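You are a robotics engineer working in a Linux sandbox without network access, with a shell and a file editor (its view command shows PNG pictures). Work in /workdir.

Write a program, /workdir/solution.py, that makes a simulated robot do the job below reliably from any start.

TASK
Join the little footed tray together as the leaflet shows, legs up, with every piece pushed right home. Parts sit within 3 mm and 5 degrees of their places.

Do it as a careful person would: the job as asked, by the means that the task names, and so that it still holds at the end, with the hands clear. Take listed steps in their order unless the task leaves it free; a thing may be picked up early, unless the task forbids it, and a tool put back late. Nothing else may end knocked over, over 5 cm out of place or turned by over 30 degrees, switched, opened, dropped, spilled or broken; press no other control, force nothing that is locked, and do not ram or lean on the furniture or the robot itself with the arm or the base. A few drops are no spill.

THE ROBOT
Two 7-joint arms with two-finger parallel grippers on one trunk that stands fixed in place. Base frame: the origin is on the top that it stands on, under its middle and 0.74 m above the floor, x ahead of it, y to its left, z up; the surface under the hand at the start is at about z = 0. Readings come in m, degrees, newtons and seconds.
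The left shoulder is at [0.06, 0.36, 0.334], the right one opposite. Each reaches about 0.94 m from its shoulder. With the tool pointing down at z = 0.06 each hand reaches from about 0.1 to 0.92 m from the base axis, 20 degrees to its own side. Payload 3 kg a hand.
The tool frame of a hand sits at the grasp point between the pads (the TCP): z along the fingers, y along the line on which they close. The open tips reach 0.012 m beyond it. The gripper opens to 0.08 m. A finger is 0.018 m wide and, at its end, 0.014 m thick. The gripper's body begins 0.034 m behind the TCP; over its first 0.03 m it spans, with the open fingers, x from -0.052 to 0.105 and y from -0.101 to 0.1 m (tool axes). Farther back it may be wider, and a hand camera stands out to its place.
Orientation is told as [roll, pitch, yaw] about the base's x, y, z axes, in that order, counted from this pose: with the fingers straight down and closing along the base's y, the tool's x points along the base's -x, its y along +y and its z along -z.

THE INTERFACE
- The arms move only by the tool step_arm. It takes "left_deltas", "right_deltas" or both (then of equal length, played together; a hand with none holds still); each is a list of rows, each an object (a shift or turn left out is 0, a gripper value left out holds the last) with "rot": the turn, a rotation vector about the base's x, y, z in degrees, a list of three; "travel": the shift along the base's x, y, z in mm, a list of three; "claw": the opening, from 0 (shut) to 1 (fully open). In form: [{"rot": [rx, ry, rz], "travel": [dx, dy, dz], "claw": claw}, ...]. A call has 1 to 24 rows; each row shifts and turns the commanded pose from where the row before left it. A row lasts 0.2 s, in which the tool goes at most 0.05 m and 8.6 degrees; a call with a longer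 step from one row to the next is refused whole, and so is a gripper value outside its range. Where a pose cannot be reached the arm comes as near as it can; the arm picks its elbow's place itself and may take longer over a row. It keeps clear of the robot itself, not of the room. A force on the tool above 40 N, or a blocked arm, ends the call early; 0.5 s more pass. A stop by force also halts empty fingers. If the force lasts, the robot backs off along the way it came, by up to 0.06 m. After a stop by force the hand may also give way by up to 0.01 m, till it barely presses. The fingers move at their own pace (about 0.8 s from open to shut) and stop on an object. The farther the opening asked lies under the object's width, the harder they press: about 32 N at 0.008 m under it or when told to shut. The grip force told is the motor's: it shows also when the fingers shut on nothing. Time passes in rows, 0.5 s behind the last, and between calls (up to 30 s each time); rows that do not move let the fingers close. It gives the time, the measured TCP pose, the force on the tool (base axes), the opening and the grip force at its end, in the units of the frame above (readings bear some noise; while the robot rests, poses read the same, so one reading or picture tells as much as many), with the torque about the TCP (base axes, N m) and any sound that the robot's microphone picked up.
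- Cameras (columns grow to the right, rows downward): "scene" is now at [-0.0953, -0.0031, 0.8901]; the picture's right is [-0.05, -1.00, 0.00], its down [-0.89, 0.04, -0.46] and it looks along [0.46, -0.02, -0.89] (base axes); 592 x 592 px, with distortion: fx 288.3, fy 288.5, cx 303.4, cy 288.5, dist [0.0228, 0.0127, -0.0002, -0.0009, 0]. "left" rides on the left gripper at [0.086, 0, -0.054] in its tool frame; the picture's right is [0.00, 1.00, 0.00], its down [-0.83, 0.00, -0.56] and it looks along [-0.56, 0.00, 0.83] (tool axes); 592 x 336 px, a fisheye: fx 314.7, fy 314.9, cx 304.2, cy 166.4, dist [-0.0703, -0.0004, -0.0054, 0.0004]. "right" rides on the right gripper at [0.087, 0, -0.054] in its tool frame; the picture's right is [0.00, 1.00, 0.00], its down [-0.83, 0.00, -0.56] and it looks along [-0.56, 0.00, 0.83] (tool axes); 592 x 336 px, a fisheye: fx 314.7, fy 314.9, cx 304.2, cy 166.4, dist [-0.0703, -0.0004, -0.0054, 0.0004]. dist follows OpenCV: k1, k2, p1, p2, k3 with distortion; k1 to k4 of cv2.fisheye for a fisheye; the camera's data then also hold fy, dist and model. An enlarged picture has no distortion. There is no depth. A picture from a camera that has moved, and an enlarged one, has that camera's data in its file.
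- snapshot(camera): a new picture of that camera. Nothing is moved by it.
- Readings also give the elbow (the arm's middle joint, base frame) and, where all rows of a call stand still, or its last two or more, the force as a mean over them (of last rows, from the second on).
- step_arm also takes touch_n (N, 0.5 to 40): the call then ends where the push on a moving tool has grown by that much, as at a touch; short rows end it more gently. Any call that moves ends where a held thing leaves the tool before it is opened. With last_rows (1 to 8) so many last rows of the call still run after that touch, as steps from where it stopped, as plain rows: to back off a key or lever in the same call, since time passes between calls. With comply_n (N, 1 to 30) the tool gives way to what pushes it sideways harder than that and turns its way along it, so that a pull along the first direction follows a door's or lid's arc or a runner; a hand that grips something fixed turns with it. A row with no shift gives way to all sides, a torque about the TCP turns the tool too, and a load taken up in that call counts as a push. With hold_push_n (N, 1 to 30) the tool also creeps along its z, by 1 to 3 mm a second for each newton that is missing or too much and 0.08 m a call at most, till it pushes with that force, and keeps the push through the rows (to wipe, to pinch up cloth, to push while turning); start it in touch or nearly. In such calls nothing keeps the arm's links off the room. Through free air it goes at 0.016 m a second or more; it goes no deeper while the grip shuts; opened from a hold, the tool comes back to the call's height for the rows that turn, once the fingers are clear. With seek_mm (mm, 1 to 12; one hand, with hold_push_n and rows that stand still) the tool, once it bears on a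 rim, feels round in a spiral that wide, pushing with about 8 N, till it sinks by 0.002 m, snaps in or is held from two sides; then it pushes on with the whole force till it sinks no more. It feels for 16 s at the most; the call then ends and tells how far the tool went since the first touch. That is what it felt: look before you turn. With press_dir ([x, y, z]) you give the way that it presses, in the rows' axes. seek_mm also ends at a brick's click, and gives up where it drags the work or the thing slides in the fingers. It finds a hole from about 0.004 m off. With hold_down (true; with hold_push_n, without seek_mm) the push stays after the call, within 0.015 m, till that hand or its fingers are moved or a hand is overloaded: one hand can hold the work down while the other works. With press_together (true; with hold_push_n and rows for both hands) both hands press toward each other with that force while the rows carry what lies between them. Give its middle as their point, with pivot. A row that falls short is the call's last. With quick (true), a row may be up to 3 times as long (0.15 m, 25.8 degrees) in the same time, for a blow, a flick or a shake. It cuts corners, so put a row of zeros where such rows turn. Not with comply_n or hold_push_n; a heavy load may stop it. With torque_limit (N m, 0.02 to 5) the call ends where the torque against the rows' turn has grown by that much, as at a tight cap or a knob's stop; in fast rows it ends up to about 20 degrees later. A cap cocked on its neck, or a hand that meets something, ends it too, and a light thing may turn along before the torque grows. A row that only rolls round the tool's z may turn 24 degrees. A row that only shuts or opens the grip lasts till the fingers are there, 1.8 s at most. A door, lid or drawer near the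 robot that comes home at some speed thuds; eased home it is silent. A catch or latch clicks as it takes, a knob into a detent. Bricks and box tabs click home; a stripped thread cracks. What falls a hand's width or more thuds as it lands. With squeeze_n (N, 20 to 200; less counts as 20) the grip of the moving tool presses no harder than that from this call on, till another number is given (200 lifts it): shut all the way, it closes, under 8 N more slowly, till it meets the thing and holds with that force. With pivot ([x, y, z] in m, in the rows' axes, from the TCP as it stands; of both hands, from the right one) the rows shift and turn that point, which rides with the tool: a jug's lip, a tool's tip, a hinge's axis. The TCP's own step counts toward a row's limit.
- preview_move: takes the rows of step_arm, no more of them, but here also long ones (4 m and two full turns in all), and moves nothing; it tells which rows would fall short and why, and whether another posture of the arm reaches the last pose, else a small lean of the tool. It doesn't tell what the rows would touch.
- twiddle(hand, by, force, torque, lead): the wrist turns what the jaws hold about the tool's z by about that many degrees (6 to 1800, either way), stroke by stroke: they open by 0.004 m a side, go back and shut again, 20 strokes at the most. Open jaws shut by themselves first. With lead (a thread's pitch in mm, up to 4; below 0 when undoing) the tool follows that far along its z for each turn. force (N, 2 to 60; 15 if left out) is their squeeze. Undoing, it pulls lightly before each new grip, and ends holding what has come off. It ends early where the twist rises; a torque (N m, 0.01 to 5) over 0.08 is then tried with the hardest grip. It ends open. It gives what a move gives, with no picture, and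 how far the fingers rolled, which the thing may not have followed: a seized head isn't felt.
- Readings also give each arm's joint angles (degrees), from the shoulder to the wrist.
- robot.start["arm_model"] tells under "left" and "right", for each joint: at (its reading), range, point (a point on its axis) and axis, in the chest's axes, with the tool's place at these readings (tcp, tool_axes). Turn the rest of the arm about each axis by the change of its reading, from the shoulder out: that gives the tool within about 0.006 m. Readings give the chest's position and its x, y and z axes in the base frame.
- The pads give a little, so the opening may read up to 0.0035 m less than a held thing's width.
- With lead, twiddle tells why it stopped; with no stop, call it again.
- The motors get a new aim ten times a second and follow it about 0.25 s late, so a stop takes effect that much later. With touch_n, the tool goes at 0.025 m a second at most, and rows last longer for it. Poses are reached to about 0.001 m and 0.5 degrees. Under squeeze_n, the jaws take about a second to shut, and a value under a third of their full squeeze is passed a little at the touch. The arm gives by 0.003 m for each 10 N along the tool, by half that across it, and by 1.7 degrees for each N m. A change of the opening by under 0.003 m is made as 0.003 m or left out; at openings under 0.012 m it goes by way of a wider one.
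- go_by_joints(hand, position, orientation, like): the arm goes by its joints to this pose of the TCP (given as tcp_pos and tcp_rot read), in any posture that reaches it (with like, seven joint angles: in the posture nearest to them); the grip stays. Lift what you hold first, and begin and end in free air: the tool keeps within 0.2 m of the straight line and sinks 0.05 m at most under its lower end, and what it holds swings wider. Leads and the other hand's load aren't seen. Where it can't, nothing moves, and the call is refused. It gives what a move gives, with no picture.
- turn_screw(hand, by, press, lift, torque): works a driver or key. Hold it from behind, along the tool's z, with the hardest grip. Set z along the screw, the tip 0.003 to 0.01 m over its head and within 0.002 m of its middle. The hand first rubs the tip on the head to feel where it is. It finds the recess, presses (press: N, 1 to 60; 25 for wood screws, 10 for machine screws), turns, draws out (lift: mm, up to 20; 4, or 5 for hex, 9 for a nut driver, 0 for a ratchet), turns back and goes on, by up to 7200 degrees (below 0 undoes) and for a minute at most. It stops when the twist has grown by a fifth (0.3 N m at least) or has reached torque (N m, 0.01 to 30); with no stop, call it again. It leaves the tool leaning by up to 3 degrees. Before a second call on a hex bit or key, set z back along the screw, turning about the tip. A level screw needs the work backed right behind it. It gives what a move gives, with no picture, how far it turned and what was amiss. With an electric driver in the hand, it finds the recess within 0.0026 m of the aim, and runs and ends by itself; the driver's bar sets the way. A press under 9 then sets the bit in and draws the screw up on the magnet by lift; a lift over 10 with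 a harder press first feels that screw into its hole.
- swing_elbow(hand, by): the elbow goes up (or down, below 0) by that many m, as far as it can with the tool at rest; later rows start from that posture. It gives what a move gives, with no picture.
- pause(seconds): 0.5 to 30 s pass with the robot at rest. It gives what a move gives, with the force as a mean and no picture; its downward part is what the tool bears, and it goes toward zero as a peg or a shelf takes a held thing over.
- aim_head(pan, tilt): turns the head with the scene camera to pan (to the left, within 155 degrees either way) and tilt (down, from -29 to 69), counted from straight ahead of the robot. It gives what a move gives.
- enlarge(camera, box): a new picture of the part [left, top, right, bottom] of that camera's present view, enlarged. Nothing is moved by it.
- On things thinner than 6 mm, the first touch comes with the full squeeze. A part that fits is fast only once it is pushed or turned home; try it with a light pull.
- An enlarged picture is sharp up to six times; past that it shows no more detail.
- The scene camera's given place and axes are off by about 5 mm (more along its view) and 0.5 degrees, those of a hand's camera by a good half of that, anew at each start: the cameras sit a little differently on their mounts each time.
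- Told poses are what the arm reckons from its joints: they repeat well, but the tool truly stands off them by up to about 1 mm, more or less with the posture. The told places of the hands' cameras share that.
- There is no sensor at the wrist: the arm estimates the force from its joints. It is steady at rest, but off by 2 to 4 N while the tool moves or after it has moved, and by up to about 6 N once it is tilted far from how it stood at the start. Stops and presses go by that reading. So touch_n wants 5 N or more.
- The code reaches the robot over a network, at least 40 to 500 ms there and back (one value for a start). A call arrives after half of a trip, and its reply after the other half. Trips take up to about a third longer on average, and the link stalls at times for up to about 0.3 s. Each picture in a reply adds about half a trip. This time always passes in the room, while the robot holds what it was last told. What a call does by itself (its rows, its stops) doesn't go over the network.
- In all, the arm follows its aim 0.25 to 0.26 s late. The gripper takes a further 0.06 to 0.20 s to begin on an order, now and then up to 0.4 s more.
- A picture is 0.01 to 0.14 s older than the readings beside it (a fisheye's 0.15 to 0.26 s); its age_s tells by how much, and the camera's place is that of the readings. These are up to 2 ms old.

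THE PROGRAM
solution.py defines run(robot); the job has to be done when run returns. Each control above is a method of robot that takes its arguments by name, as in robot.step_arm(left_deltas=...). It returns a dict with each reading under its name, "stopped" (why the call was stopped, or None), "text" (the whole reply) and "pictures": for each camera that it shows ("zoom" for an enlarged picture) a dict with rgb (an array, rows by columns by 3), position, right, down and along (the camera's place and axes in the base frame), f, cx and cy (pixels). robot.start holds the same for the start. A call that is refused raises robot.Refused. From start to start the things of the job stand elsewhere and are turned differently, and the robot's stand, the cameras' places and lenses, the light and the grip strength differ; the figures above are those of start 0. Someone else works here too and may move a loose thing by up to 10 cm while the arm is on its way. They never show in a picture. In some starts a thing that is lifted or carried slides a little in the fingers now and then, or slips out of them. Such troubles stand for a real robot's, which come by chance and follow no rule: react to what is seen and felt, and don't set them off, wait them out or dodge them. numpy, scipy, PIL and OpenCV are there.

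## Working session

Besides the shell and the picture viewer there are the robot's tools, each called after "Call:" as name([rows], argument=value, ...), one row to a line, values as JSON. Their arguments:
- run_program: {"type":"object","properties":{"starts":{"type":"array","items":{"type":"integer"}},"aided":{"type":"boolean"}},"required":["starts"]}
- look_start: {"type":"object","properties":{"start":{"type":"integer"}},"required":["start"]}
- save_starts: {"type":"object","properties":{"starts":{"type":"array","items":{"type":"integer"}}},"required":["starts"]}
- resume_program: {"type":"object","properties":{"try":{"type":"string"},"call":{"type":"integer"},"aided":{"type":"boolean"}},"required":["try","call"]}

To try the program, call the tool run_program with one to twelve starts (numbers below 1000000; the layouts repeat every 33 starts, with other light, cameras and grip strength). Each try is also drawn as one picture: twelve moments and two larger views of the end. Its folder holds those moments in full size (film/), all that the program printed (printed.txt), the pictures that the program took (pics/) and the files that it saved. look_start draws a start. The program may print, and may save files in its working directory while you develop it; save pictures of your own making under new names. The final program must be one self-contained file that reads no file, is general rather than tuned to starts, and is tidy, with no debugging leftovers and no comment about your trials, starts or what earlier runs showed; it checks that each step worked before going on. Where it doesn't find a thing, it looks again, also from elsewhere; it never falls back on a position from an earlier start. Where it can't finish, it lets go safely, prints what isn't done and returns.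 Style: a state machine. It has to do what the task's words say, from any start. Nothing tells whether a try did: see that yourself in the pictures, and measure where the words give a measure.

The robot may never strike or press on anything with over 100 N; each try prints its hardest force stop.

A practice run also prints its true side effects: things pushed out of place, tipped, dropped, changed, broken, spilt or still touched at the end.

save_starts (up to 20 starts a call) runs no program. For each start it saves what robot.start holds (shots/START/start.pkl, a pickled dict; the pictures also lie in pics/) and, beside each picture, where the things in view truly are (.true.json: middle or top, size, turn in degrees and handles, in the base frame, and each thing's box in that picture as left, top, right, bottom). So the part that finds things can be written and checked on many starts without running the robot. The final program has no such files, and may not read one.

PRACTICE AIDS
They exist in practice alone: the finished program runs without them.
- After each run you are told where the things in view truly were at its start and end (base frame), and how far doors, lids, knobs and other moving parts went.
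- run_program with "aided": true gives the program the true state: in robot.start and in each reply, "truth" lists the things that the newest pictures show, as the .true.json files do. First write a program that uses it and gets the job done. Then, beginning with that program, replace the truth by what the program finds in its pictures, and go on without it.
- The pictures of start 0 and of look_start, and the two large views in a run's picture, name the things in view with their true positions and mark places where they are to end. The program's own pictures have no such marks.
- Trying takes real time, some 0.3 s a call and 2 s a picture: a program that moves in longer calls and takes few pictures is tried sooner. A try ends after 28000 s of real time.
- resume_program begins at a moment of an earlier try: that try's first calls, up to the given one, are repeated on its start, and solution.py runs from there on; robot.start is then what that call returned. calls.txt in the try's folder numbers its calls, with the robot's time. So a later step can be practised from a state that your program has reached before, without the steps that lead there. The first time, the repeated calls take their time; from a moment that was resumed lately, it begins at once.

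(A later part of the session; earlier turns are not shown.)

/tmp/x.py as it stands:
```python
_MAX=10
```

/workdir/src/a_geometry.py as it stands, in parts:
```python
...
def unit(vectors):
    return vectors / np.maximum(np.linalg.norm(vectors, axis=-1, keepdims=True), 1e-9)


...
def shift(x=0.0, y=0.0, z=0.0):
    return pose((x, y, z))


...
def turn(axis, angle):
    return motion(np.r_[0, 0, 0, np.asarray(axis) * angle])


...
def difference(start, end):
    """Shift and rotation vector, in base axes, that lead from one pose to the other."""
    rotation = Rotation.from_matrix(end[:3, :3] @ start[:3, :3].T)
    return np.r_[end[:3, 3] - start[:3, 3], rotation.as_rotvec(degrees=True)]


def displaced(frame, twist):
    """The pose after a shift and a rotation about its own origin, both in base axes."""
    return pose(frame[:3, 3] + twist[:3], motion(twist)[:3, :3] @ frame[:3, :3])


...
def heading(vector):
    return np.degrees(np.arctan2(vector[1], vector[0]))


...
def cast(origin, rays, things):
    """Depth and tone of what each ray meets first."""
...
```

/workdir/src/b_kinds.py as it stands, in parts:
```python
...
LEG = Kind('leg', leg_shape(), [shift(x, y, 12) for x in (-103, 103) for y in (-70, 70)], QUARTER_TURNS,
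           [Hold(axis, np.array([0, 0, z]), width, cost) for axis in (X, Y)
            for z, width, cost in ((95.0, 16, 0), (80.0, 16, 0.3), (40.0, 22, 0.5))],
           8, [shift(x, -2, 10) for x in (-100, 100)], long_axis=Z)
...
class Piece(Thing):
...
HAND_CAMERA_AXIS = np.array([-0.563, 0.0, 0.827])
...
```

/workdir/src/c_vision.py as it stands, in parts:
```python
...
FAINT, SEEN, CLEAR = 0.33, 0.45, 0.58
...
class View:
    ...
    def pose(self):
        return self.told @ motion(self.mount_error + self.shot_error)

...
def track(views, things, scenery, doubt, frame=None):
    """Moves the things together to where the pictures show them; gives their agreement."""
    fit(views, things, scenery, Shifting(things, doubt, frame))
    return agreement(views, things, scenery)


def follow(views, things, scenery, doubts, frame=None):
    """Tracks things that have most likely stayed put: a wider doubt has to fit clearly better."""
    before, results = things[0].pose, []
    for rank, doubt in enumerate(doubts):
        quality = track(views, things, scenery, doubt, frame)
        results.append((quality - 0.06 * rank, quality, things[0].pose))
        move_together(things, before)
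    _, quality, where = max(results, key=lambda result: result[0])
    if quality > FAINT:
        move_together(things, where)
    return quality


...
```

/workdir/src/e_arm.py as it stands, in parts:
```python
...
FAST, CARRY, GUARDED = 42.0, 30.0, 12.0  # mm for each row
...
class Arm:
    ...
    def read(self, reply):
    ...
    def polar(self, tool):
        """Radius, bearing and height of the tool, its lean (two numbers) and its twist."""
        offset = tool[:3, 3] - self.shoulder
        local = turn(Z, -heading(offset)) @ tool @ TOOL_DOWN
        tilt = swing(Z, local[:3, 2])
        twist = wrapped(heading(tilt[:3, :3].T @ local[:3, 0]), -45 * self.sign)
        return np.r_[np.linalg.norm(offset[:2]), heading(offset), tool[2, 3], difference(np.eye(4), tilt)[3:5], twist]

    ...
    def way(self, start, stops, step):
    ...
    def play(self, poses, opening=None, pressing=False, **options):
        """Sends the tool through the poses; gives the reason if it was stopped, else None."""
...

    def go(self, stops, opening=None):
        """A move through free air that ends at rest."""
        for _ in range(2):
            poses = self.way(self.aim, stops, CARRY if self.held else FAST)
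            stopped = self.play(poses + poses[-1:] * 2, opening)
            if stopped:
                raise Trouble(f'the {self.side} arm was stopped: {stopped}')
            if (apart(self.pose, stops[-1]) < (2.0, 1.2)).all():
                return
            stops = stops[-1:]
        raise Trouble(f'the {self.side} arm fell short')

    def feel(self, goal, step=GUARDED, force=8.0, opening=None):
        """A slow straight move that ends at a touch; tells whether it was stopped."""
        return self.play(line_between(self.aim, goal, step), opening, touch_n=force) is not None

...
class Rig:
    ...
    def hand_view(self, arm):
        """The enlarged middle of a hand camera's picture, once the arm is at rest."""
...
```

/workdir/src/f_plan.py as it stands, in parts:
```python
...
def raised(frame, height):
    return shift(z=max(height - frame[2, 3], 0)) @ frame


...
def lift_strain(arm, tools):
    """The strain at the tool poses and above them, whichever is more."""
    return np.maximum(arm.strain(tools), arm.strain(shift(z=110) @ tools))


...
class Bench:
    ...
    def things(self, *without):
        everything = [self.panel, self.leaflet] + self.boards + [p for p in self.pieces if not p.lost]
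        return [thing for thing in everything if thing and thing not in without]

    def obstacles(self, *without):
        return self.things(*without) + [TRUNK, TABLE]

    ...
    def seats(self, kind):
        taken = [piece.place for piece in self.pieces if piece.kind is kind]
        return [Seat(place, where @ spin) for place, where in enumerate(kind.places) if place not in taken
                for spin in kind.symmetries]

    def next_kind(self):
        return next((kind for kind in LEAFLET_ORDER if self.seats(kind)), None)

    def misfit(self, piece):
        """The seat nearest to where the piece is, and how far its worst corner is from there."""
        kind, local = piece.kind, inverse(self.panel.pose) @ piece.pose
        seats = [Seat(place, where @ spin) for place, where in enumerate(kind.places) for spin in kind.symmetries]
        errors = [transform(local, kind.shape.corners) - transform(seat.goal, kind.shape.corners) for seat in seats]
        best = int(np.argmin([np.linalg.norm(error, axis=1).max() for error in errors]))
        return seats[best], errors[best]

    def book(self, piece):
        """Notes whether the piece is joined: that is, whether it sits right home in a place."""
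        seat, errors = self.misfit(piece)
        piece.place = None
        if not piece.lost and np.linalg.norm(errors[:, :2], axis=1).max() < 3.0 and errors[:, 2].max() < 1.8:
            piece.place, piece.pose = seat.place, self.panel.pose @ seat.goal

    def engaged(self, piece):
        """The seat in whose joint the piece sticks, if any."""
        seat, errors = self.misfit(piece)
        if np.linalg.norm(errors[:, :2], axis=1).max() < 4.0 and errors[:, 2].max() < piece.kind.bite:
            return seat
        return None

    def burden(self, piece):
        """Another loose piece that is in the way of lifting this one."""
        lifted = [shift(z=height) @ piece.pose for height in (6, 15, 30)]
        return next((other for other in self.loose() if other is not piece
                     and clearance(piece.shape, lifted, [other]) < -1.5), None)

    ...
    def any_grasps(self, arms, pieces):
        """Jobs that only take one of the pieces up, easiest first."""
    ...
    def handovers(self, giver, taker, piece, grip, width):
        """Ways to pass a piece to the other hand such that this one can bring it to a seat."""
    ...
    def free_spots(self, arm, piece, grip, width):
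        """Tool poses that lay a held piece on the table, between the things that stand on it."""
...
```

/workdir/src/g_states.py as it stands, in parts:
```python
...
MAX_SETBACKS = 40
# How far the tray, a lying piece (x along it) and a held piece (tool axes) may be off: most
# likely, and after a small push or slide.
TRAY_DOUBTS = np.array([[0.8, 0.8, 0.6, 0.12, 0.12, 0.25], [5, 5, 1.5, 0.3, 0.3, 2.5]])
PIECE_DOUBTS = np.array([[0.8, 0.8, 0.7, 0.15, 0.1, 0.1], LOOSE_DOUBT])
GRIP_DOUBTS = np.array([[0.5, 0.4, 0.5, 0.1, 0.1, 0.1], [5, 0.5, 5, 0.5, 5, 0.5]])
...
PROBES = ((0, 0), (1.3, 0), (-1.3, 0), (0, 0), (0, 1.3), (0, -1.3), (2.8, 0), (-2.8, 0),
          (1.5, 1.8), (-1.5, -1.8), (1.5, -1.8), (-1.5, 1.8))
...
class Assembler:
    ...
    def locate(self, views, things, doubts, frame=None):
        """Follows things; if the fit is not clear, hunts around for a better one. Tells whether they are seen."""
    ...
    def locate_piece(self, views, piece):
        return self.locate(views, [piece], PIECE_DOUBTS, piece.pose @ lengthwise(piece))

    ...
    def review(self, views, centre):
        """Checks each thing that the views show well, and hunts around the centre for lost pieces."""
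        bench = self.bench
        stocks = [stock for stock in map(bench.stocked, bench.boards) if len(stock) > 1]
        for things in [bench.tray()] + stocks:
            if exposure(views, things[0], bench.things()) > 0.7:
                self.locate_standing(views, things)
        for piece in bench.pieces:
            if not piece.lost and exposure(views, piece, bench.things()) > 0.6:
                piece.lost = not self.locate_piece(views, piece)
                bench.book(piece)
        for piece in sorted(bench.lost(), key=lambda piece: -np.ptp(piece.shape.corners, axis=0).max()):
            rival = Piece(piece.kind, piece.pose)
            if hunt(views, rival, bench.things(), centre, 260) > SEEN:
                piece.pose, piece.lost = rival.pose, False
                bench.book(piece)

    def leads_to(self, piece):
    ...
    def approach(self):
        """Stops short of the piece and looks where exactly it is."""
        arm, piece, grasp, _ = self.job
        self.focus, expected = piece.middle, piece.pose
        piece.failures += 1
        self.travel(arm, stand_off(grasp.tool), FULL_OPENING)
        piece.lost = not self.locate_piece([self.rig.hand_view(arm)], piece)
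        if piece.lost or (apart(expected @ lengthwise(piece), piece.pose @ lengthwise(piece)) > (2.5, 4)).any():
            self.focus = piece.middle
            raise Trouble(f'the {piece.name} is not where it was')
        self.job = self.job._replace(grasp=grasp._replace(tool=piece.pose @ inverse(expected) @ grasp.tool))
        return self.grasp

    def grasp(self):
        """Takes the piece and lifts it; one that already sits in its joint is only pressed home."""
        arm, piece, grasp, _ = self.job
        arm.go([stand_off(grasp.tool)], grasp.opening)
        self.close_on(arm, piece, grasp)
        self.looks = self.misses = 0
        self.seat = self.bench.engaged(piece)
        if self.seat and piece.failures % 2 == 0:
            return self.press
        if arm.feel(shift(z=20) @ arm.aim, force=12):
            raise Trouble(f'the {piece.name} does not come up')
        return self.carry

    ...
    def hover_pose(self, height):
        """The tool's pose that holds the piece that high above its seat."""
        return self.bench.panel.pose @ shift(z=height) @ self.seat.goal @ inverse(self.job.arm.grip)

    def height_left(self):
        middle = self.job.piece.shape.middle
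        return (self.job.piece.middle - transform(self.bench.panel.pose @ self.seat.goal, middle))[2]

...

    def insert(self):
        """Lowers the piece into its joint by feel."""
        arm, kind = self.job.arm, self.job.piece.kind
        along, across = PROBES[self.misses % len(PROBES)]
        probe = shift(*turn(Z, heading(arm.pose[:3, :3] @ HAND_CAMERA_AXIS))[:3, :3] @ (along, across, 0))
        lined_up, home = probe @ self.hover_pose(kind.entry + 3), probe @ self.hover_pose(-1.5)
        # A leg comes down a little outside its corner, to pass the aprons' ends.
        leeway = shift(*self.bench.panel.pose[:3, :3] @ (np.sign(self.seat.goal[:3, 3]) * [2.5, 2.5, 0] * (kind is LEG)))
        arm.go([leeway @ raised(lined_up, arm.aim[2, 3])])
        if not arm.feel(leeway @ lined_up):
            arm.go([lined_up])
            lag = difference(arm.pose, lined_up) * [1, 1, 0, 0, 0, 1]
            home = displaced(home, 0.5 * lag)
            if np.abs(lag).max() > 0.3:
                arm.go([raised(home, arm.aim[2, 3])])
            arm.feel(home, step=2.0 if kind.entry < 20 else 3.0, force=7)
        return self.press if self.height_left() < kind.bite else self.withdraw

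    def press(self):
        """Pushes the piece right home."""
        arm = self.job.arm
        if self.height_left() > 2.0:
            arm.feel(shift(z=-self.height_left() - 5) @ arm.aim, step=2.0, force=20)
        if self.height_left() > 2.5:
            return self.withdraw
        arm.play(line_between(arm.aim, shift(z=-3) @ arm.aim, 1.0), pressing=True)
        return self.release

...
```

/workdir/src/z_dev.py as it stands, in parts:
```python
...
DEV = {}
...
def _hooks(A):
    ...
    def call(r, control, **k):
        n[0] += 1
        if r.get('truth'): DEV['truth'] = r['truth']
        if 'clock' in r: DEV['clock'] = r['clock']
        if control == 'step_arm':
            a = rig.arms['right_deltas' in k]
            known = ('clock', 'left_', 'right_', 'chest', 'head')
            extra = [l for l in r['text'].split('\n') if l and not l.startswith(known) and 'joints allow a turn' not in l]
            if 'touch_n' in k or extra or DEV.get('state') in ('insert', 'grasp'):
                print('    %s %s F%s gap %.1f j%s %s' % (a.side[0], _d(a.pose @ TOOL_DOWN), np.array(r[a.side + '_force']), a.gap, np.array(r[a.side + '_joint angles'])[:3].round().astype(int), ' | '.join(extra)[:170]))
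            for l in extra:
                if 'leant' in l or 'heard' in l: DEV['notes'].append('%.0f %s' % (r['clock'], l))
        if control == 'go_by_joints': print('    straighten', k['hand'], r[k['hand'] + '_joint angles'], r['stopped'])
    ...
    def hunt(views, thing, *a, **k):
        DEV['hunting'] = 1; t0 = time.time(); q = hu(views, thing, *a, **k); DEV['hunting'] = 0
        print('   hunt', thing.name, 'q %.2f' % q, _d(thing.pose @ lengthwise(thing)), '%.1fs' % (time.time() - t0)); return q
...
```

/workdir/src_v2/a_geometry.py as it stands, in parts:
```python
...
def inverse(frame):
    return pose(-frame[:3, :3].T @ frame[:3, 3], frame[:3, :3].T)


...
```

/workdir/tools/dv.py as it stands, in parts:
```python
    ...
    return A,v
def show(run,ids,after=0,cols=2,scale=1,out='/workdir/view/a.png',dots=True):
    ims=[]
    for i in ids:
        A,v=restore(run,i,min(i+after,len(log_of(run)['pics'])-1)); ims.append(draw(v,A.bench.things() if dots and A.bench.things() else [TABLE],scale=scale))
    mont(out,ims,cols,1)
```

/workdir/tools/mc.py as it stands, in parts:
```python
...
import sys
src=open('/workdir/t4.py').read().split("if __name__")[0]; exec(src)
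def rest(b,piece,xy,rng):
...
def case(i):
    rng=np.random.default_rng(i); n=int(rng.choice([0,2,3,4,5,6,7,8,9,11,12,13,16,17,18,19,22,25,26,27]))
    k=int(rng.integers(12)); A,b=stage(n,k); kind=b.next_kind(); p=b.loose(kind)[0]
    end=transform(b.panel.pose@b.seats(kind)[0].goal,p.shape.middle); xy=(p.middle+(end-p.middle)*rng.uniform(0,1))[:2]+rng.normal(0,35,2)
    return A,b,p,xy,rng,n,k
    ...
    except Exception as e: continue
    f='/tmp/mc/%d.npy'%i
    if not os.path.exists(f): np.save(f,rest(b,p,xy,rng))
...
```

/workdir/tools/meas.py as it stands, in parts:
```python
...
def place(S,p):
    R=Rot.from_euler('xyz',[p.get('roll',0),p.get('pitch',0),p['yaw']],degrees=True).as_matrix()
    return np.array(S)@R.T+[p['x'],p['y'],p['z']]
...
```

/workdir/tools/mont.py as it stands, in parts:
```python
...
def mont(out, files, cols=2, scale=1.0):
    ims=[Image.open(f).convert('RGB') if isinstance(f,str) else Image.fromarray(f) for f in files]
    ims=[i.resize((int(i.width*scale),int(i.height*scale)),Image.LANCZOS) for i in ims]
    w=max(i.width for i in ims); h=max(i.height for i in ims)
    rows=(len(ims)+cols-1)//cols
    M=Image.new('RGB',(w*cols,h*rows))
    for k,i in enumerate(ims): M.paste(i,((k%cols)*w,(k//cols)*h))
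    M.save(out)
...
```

```bash
cd /workdir && python - <<'E'
p='/workdir/src/c_vision.py'; s=open(p).read()
s=s.replace('''        results.append((quality - 0.06 * rank, quality, things[0].pose))
''','''        if rank == 0 or quality > SEEN:
            results.append((quality - 0.06 * rank, quality, things[0].pose))
''')
open(p,'w').write(s)
p='/workdir/src/f_plan.py'; s=open(p).read()
a=s.index("    def book(self"); b=s.index("    def burden(")
s=s[:a]+'''    def seat_of(self, piece, height):
        """The seat whose joint the piece is in, with no corner more than that height above home."""
        seat, errors = self.misfit(piece)
        inside = np.linalg.norm(errors[:, :2], axis=1).max() < 5.0 and -3.5 < errors[:, 2].max() < height
        return seat if inside and not piece.lost else None

    def book(self, piece):
        """Notes whether the piece is joined: that is, whether it sits right home in a place."""
        seat, piece.place = self.seat_of(piece, 1.8), None
        if seat:
            piece.place, piece.pose = seat.place, self.panel.pose @ seat.goal

'''+s[b:]
open(p,'w').write(s)
p='/workdir/src/g_states.py'; s=open(p).read()
s=s.replace('''        self.seat = self.bench.engaged(piece)
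        if self.seat and piece.failures % 2 == 0:
''','''        self.seat = self.bench.seat_of(piece, piece.kind.bite)
        if self.seat:
''')
s=s.replace('''# How far the tray, a lying piece (x along it) and a held piece (tool axes) may be off: most
# likely, and after a small push or slide.
TRAY_DOUBTS = np.array([[0.8, 0.8, 0.6, 0.12, 0.12, 0.25], [5, 5, 1.5, 0.3, 0.3, 2.5]])
''','''# How far a thing that stays level, any piece (x along it) and a held piece (tool axes) may be
# off: most likely, and after a small push or slide.
LEVEL_DOUBTS = np.array([[0.8, 0.8, 0.6, 0.1, 0.1, 0.25], [5, 5, 0.8, 0.15, 0.15, 2.5]])
''').replace('TRAY_DOUBTS','LEVEL_DOUBTS')
s=s.replace("piece.lost = not self.locate_piece([self.rig.hand_view(arm)], piece)","piece.lost = not self.locate([self.rig.hand_view(arm)], [piece], LEVEL_DOUBTS)")
a=s.index("    def insert(self"); b=s.index("    def press(")
s=s[:a]+'''    def insert(self):
        """Lowers the piece into its joint by feel."""
        arm, piece = self.job.arm, self.job.piece
        panel, entry = self.bench.panel.pose, piece.kind.entry
        along, across = PROBES[self.misses % len(PROBES)]
        probe = shift(*turn(Z, heading(arm.pose[:3, :3] @ HAND_CAMERA_AXIS))[:3, :3] @ (along, across, 0))
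        above, lined_up = (probe @ self.hover_pose(entry + height) for height in (12, 3))
        # A leg comes down a little outside its corner, to pass the aprons' ends.
        leeway = shift(*panel[:3, :3] @ (np.sign(self.seat.goal[:3, 3]) * [2.5, 2.5, 0] * (piece.kind is LEG)))
        arm.go([leeway @ raised(above, arm.aim[2, 3])])
        if not arm.feel(leeway @ above):
            arm.go([above, lined_up], step=5.0)
            lag = difference(piece.pose, lined_up @ arm.grip) * [1, 1, 0, 0, 0, 1]
            lined_up = displaced(lined_up @ arm.grip, 0.7 * lag) @ inverse(arm.grip)
            arm.play([lined_up], pressing=True)
            arm.feel(shift(z=-entry - 4.5) @ lined_up, step=2.0 if entry < 20 else 3.0, force=9)
        return self.press if self.height_left() < piece.kind.bite else self.withdraw

'''+s[b:]
s=s.replace('''            rival = Piece(piece.kind, piece.pose)
            if hunt(views, rival, bench.things(), centre, 260) > SEEN:
                piece.pose, piece.lost = rival.pose, False
                bench.book(piece)
''','''            rivals = [Piece(piece.kind, where) for where in [piece.pose] + bench.vacancies(piece.kind)]
            qualities = [hunt(views, rivals[0], bench.things(), centre, 260)]
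            qualities += [track(views, [rival], bench.things(), PIECE_DOUBTS[0]) for rival in rivals[1:]]
            if max(qualities) > SEEN:
                piece.pose, piece.lost = rivals[np.argmax(qualities)].pose, False
                bench.book(piece)
''')
open(p,'w').write(s)
p='/workdir/src/f_plan.py'; s=open(p).read()
s=s.replace('''    def next_kind(self):''','''    def vacancies(self, kind):
        """The poses of the free places."""
        return [self.panel.pose @ seat.goal for seat in self.seats(kind)[::len(kind.symmetries)]]

    def next_kind(self):''')
open(p,'w').write(s)
p='/workdir/src/e_arm.py'; s=open(p).read()
s=s.replace('''    def go(self, stops, opening=None):''','''    def go(self, stops, opening=None, step=None):''')
s=s.replace("poses = self.way(self.aim, stops, CARRY if self.held else FAST)","poses = self.way(self.aim, stops, step or (CARRY if self.held else FAST))")
open(p,'w').write(s)
p='/workdir/src/z_dev.py'; s=open(p).read()
s=s.replace("""            for l in extra:
""","""            if DEV.get('state') == 'insert' and a.held: print('      off', difference(A.bench.panel.pose @ A.seat.goal, a.held.pose).round(2).tolist(), 'view', round(heading(a.pose[:3, :3] @ HAND_CAMERA_AXIS)))
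            for l in extra:
""")
open(p,'w').write(s)
E
cat > tools/mcview.py <<'E'
exec(open('/workdir/tools/mc.py').read().split("if __name__")[0].replace(".split(\"if __name__\")[0]",".split('if __na'+'me__')[0]")) if 0 else None
import runpy,sys
g=runpy.run_path('/workdir/tools/mc.py',run_name='x'); globals().update({k:v for k,v in g.items() if not k.startswith('__')})
ims=[]
for i in map(int,sys.argv[1:]):
    A,b,p,xy,rng,n,k=case(i); p.pose=np.load('/tmp/mc/%d.npy'%i); c=p.middle
    eye=np.r_[c[:2],3000.]; u=np.arange(-220,220,1.1); P=np.stack(np.meshgrid(-u,-u)[::-1],-1).reshape(-1,2)+c[:2]
    rays=unit(np.c_[P,np.zeros(len(P))]-eye); d,_=cast(eye,rays,b.obstacles()); d2,_=cast(eye,rays,[p]); z=(eye[2]+rays[:,2]*d).reshape(len(u),-1)
    im=np.repeat(np.clip(30+np.sqrt(np.maximum(z,0))*20,0,255)[...,None],3,2).astype(np.uint8); im[(d2<=d+.01).reshape(z.shape),1:]//=3
    cv2.putText(im,str(i),(5,20),0,.7,(255,255,0),2); ims.append(im)
mont('/workdir/view/a.png',ims,4,1)
E
python tools/mcview.py 2 16 52 55 74 90 109 48; ./build.sh dev /tmp/x.py
```

```text
1872 solution.py
```

View /workdir/view/a.png

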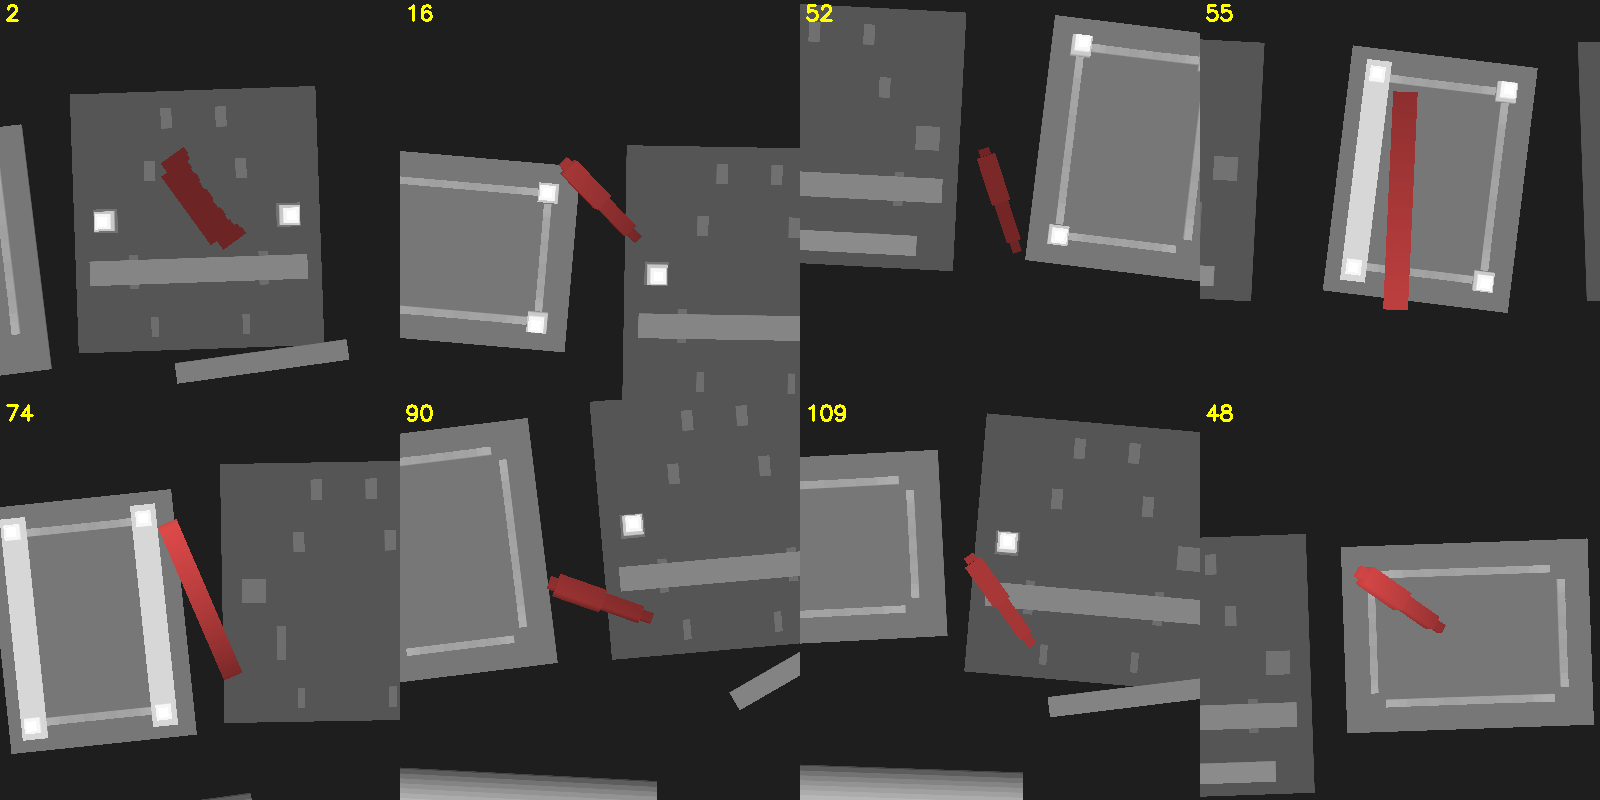

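```bash
cd /workdir && cat > t13.py <<'E'
import runpy,sys
g=runpy.run_path('/workdir/tools/mc.py',run_name='x'); globals().update({k:v for k,v in g.items() if not k.startswith('__')})
for i in map(int,sys.argv[1:]):
    A,b,p,xy,rng,n,k=case(i); p.pose=np.load('/tmp/mc/%d.npy'%i); arms=A.rig.arms
    for j in itertools.islice(b.any_grasps(arms,[p]),8):
        grip=inverse(j.grasp.tool)@p.pose; w=j.grasp.hold.width
        print(i,j.arm.side,j.grasp.hold.axis,j.grasp.hold.point,j.arm.polar(j.grasp.tool).round(),'%.2f'%lift_strain(j.arm,j.grasp.tool),any(b.handovers(j.arm,arms[j.arm is arms[0]],p,grip,w)),len(list(itertools.islice(b.free_spots(j.arm,p,grip,w),3))))
E
python t13.py 2 109 48 67 111
```

```text
2 right [0. 0. 1.] [23.4  0.  16.5] [512.  10.  22.   0.   0. 206.] 1.14 False 0
109 right [0. 1. 0.] [ 0.  0. 95.] [474.  24.  41.   0.   0.  12.] 0.00 False 0
109 left [0. 1. 0.] [ 0.  0. 95.] [681. -51.  41.   0.   0. -94.] 0.00 False 0
109 left [0. 1. 0.] [ 0.  0. 95.] [681. -51.  41.   0.   0.  86.] 0.09 False 0
109 left [0. 1. 0.] [ 0.  0. 95.] [681. -51.  40.  15.  -1. -94.] 0.02 False 1
109 right [0. 1. 0.] [ 0.  0. 95.] [473.  24.  40.   3. -15.  12.] 0.02 False 0
109 left [0. 1. 0.] [ 0.  0. 95.] [681. -51.  40.  30.  -2. -94.] 0.09 False 0
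109 right [0. 1. 0.] [ 0.  0. 80.] [489.  24.  41.   0.   0.  11.] 0.00 False 0
109 left [0. 1. 0.] [ 0.  0. 80.] [683. -49.  41.   0.   0. -95.] 0.00 False 0
48 right [1. 0. 0.] [ 0.  0. 95.] [639.  38.  40.  13.   6.  23.] 0.02 False 3
48 left [1. 0. 0.] [ 0.  0. 95.] [596. -33.  41.  14.  15. -87.] 0.04 False 3
48 right [1. 0. 0.] [ 0.  0. 95.] [637.  38.  41.  19.  -8.  21.] 0.04 False 3
48 right [1. 0. 0.] [ 0.  0. 95.] [638.  39.  38.   9.   4.  23.] 0.01 False 3
48 left [1. 0. 0.] [ 0.  0. 95.] [595. -33.  40.  -1.  15.  94.] 0.28 False 3
48 right [1. 0. 0.] [ 0.  0. 95.] [638.  38.  40.  15. -10.  22.] 0.03 False 3
48 left [1. 0. 0.] [ 0.  0. 95.] [595. -33.  40.  14.  11. -87.] 0.03 False 3
48 left [1. 0. 0.] [ 0.  0. 80.] [595. -32.  42.  -1.  15. -87.] 0.02 False 3
67 right [0. 1. 0.] [ 0.  0. 95.] [495.  -0.  29.  -7.  -5.  35.] 0.01 False 2
67 right [0. 1. 0.] [ 0.  0. 95.] [496.  -1.  30.  -4.  -3.  35.] 0.00 False 3
67 right [0. 1. 0.] [ 0.  0. 95.] [493.  -1.  30.   2. -17.  36.] 0.03 False 0
67 right [0. 1. 0.] [ 0.  0. 95.] [498.  -0.  31. -15.   8.  33.] 0.03 False 2
67 right [0. 1. 0.] [ 0.  0. 95.] [496.  -1.  31.  -2.  -1.  35.] 0.00 False 3
67 right [0. 1. 0.] [ 0.  0. 95.] [493.  -1.  31.   4. -15.  36.] 0.03 False 0
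67 right [0. 1. 0.] [ 0.  0. 95.] [498.  -0.  32. -13.  10.  34.] 0.03 False 2
67 right [0. 1. 0.] [ 0.  0. 95.] [496.  -1.  31.   0.   0.  35.] 0.00 False 3
111 left [0. 0. 1.] [-36.6   0.   16.5] [542.  -6.  29. -15.  -3. 102.] 0.34 False 3
111 left [0. 0. 1.] [-36.6   0.   16.5] [543.  -6.  31.   0.   0. 102.] 0.52 False 1
```

```bash
cd /workdir; ls; cat build.sh; wc -l src/*.py
```

```text
build.sh
collect.py
exp.py
m1.py
m2.py
m3.py
m4.py
m5.py
m6.py
m7.py
pics
runs
shots
solution.py
src
src_v1
src_v2
start0
t1.py
t10.py
t11.py
t12.py
t13.py
t2.py
t3.py
t4.py
t5.py
t6.py
t7.py
t8.py
t9.py
tools
view
#!/bin/bash
# build.sh [dev|final] [extra.py]
cd /workdir
if [ "$1" = final ]; then cat src/[a-y]_*.py > solution.py; else cat src/[a-y]_*.py src/z_dev.py $2 > solution.py; fi
python -c "import solution" && wc -l solution.py
  282 src/a_geometry.py
   97 src/b_kinds.py
  288 src/c_vision.py
  141 src/d_hunt.py
  247 src/e_arm.py
  275 src/f_plan.py
  457 src/g_states.py
   84 src/z_dev.py
 1871 total
```

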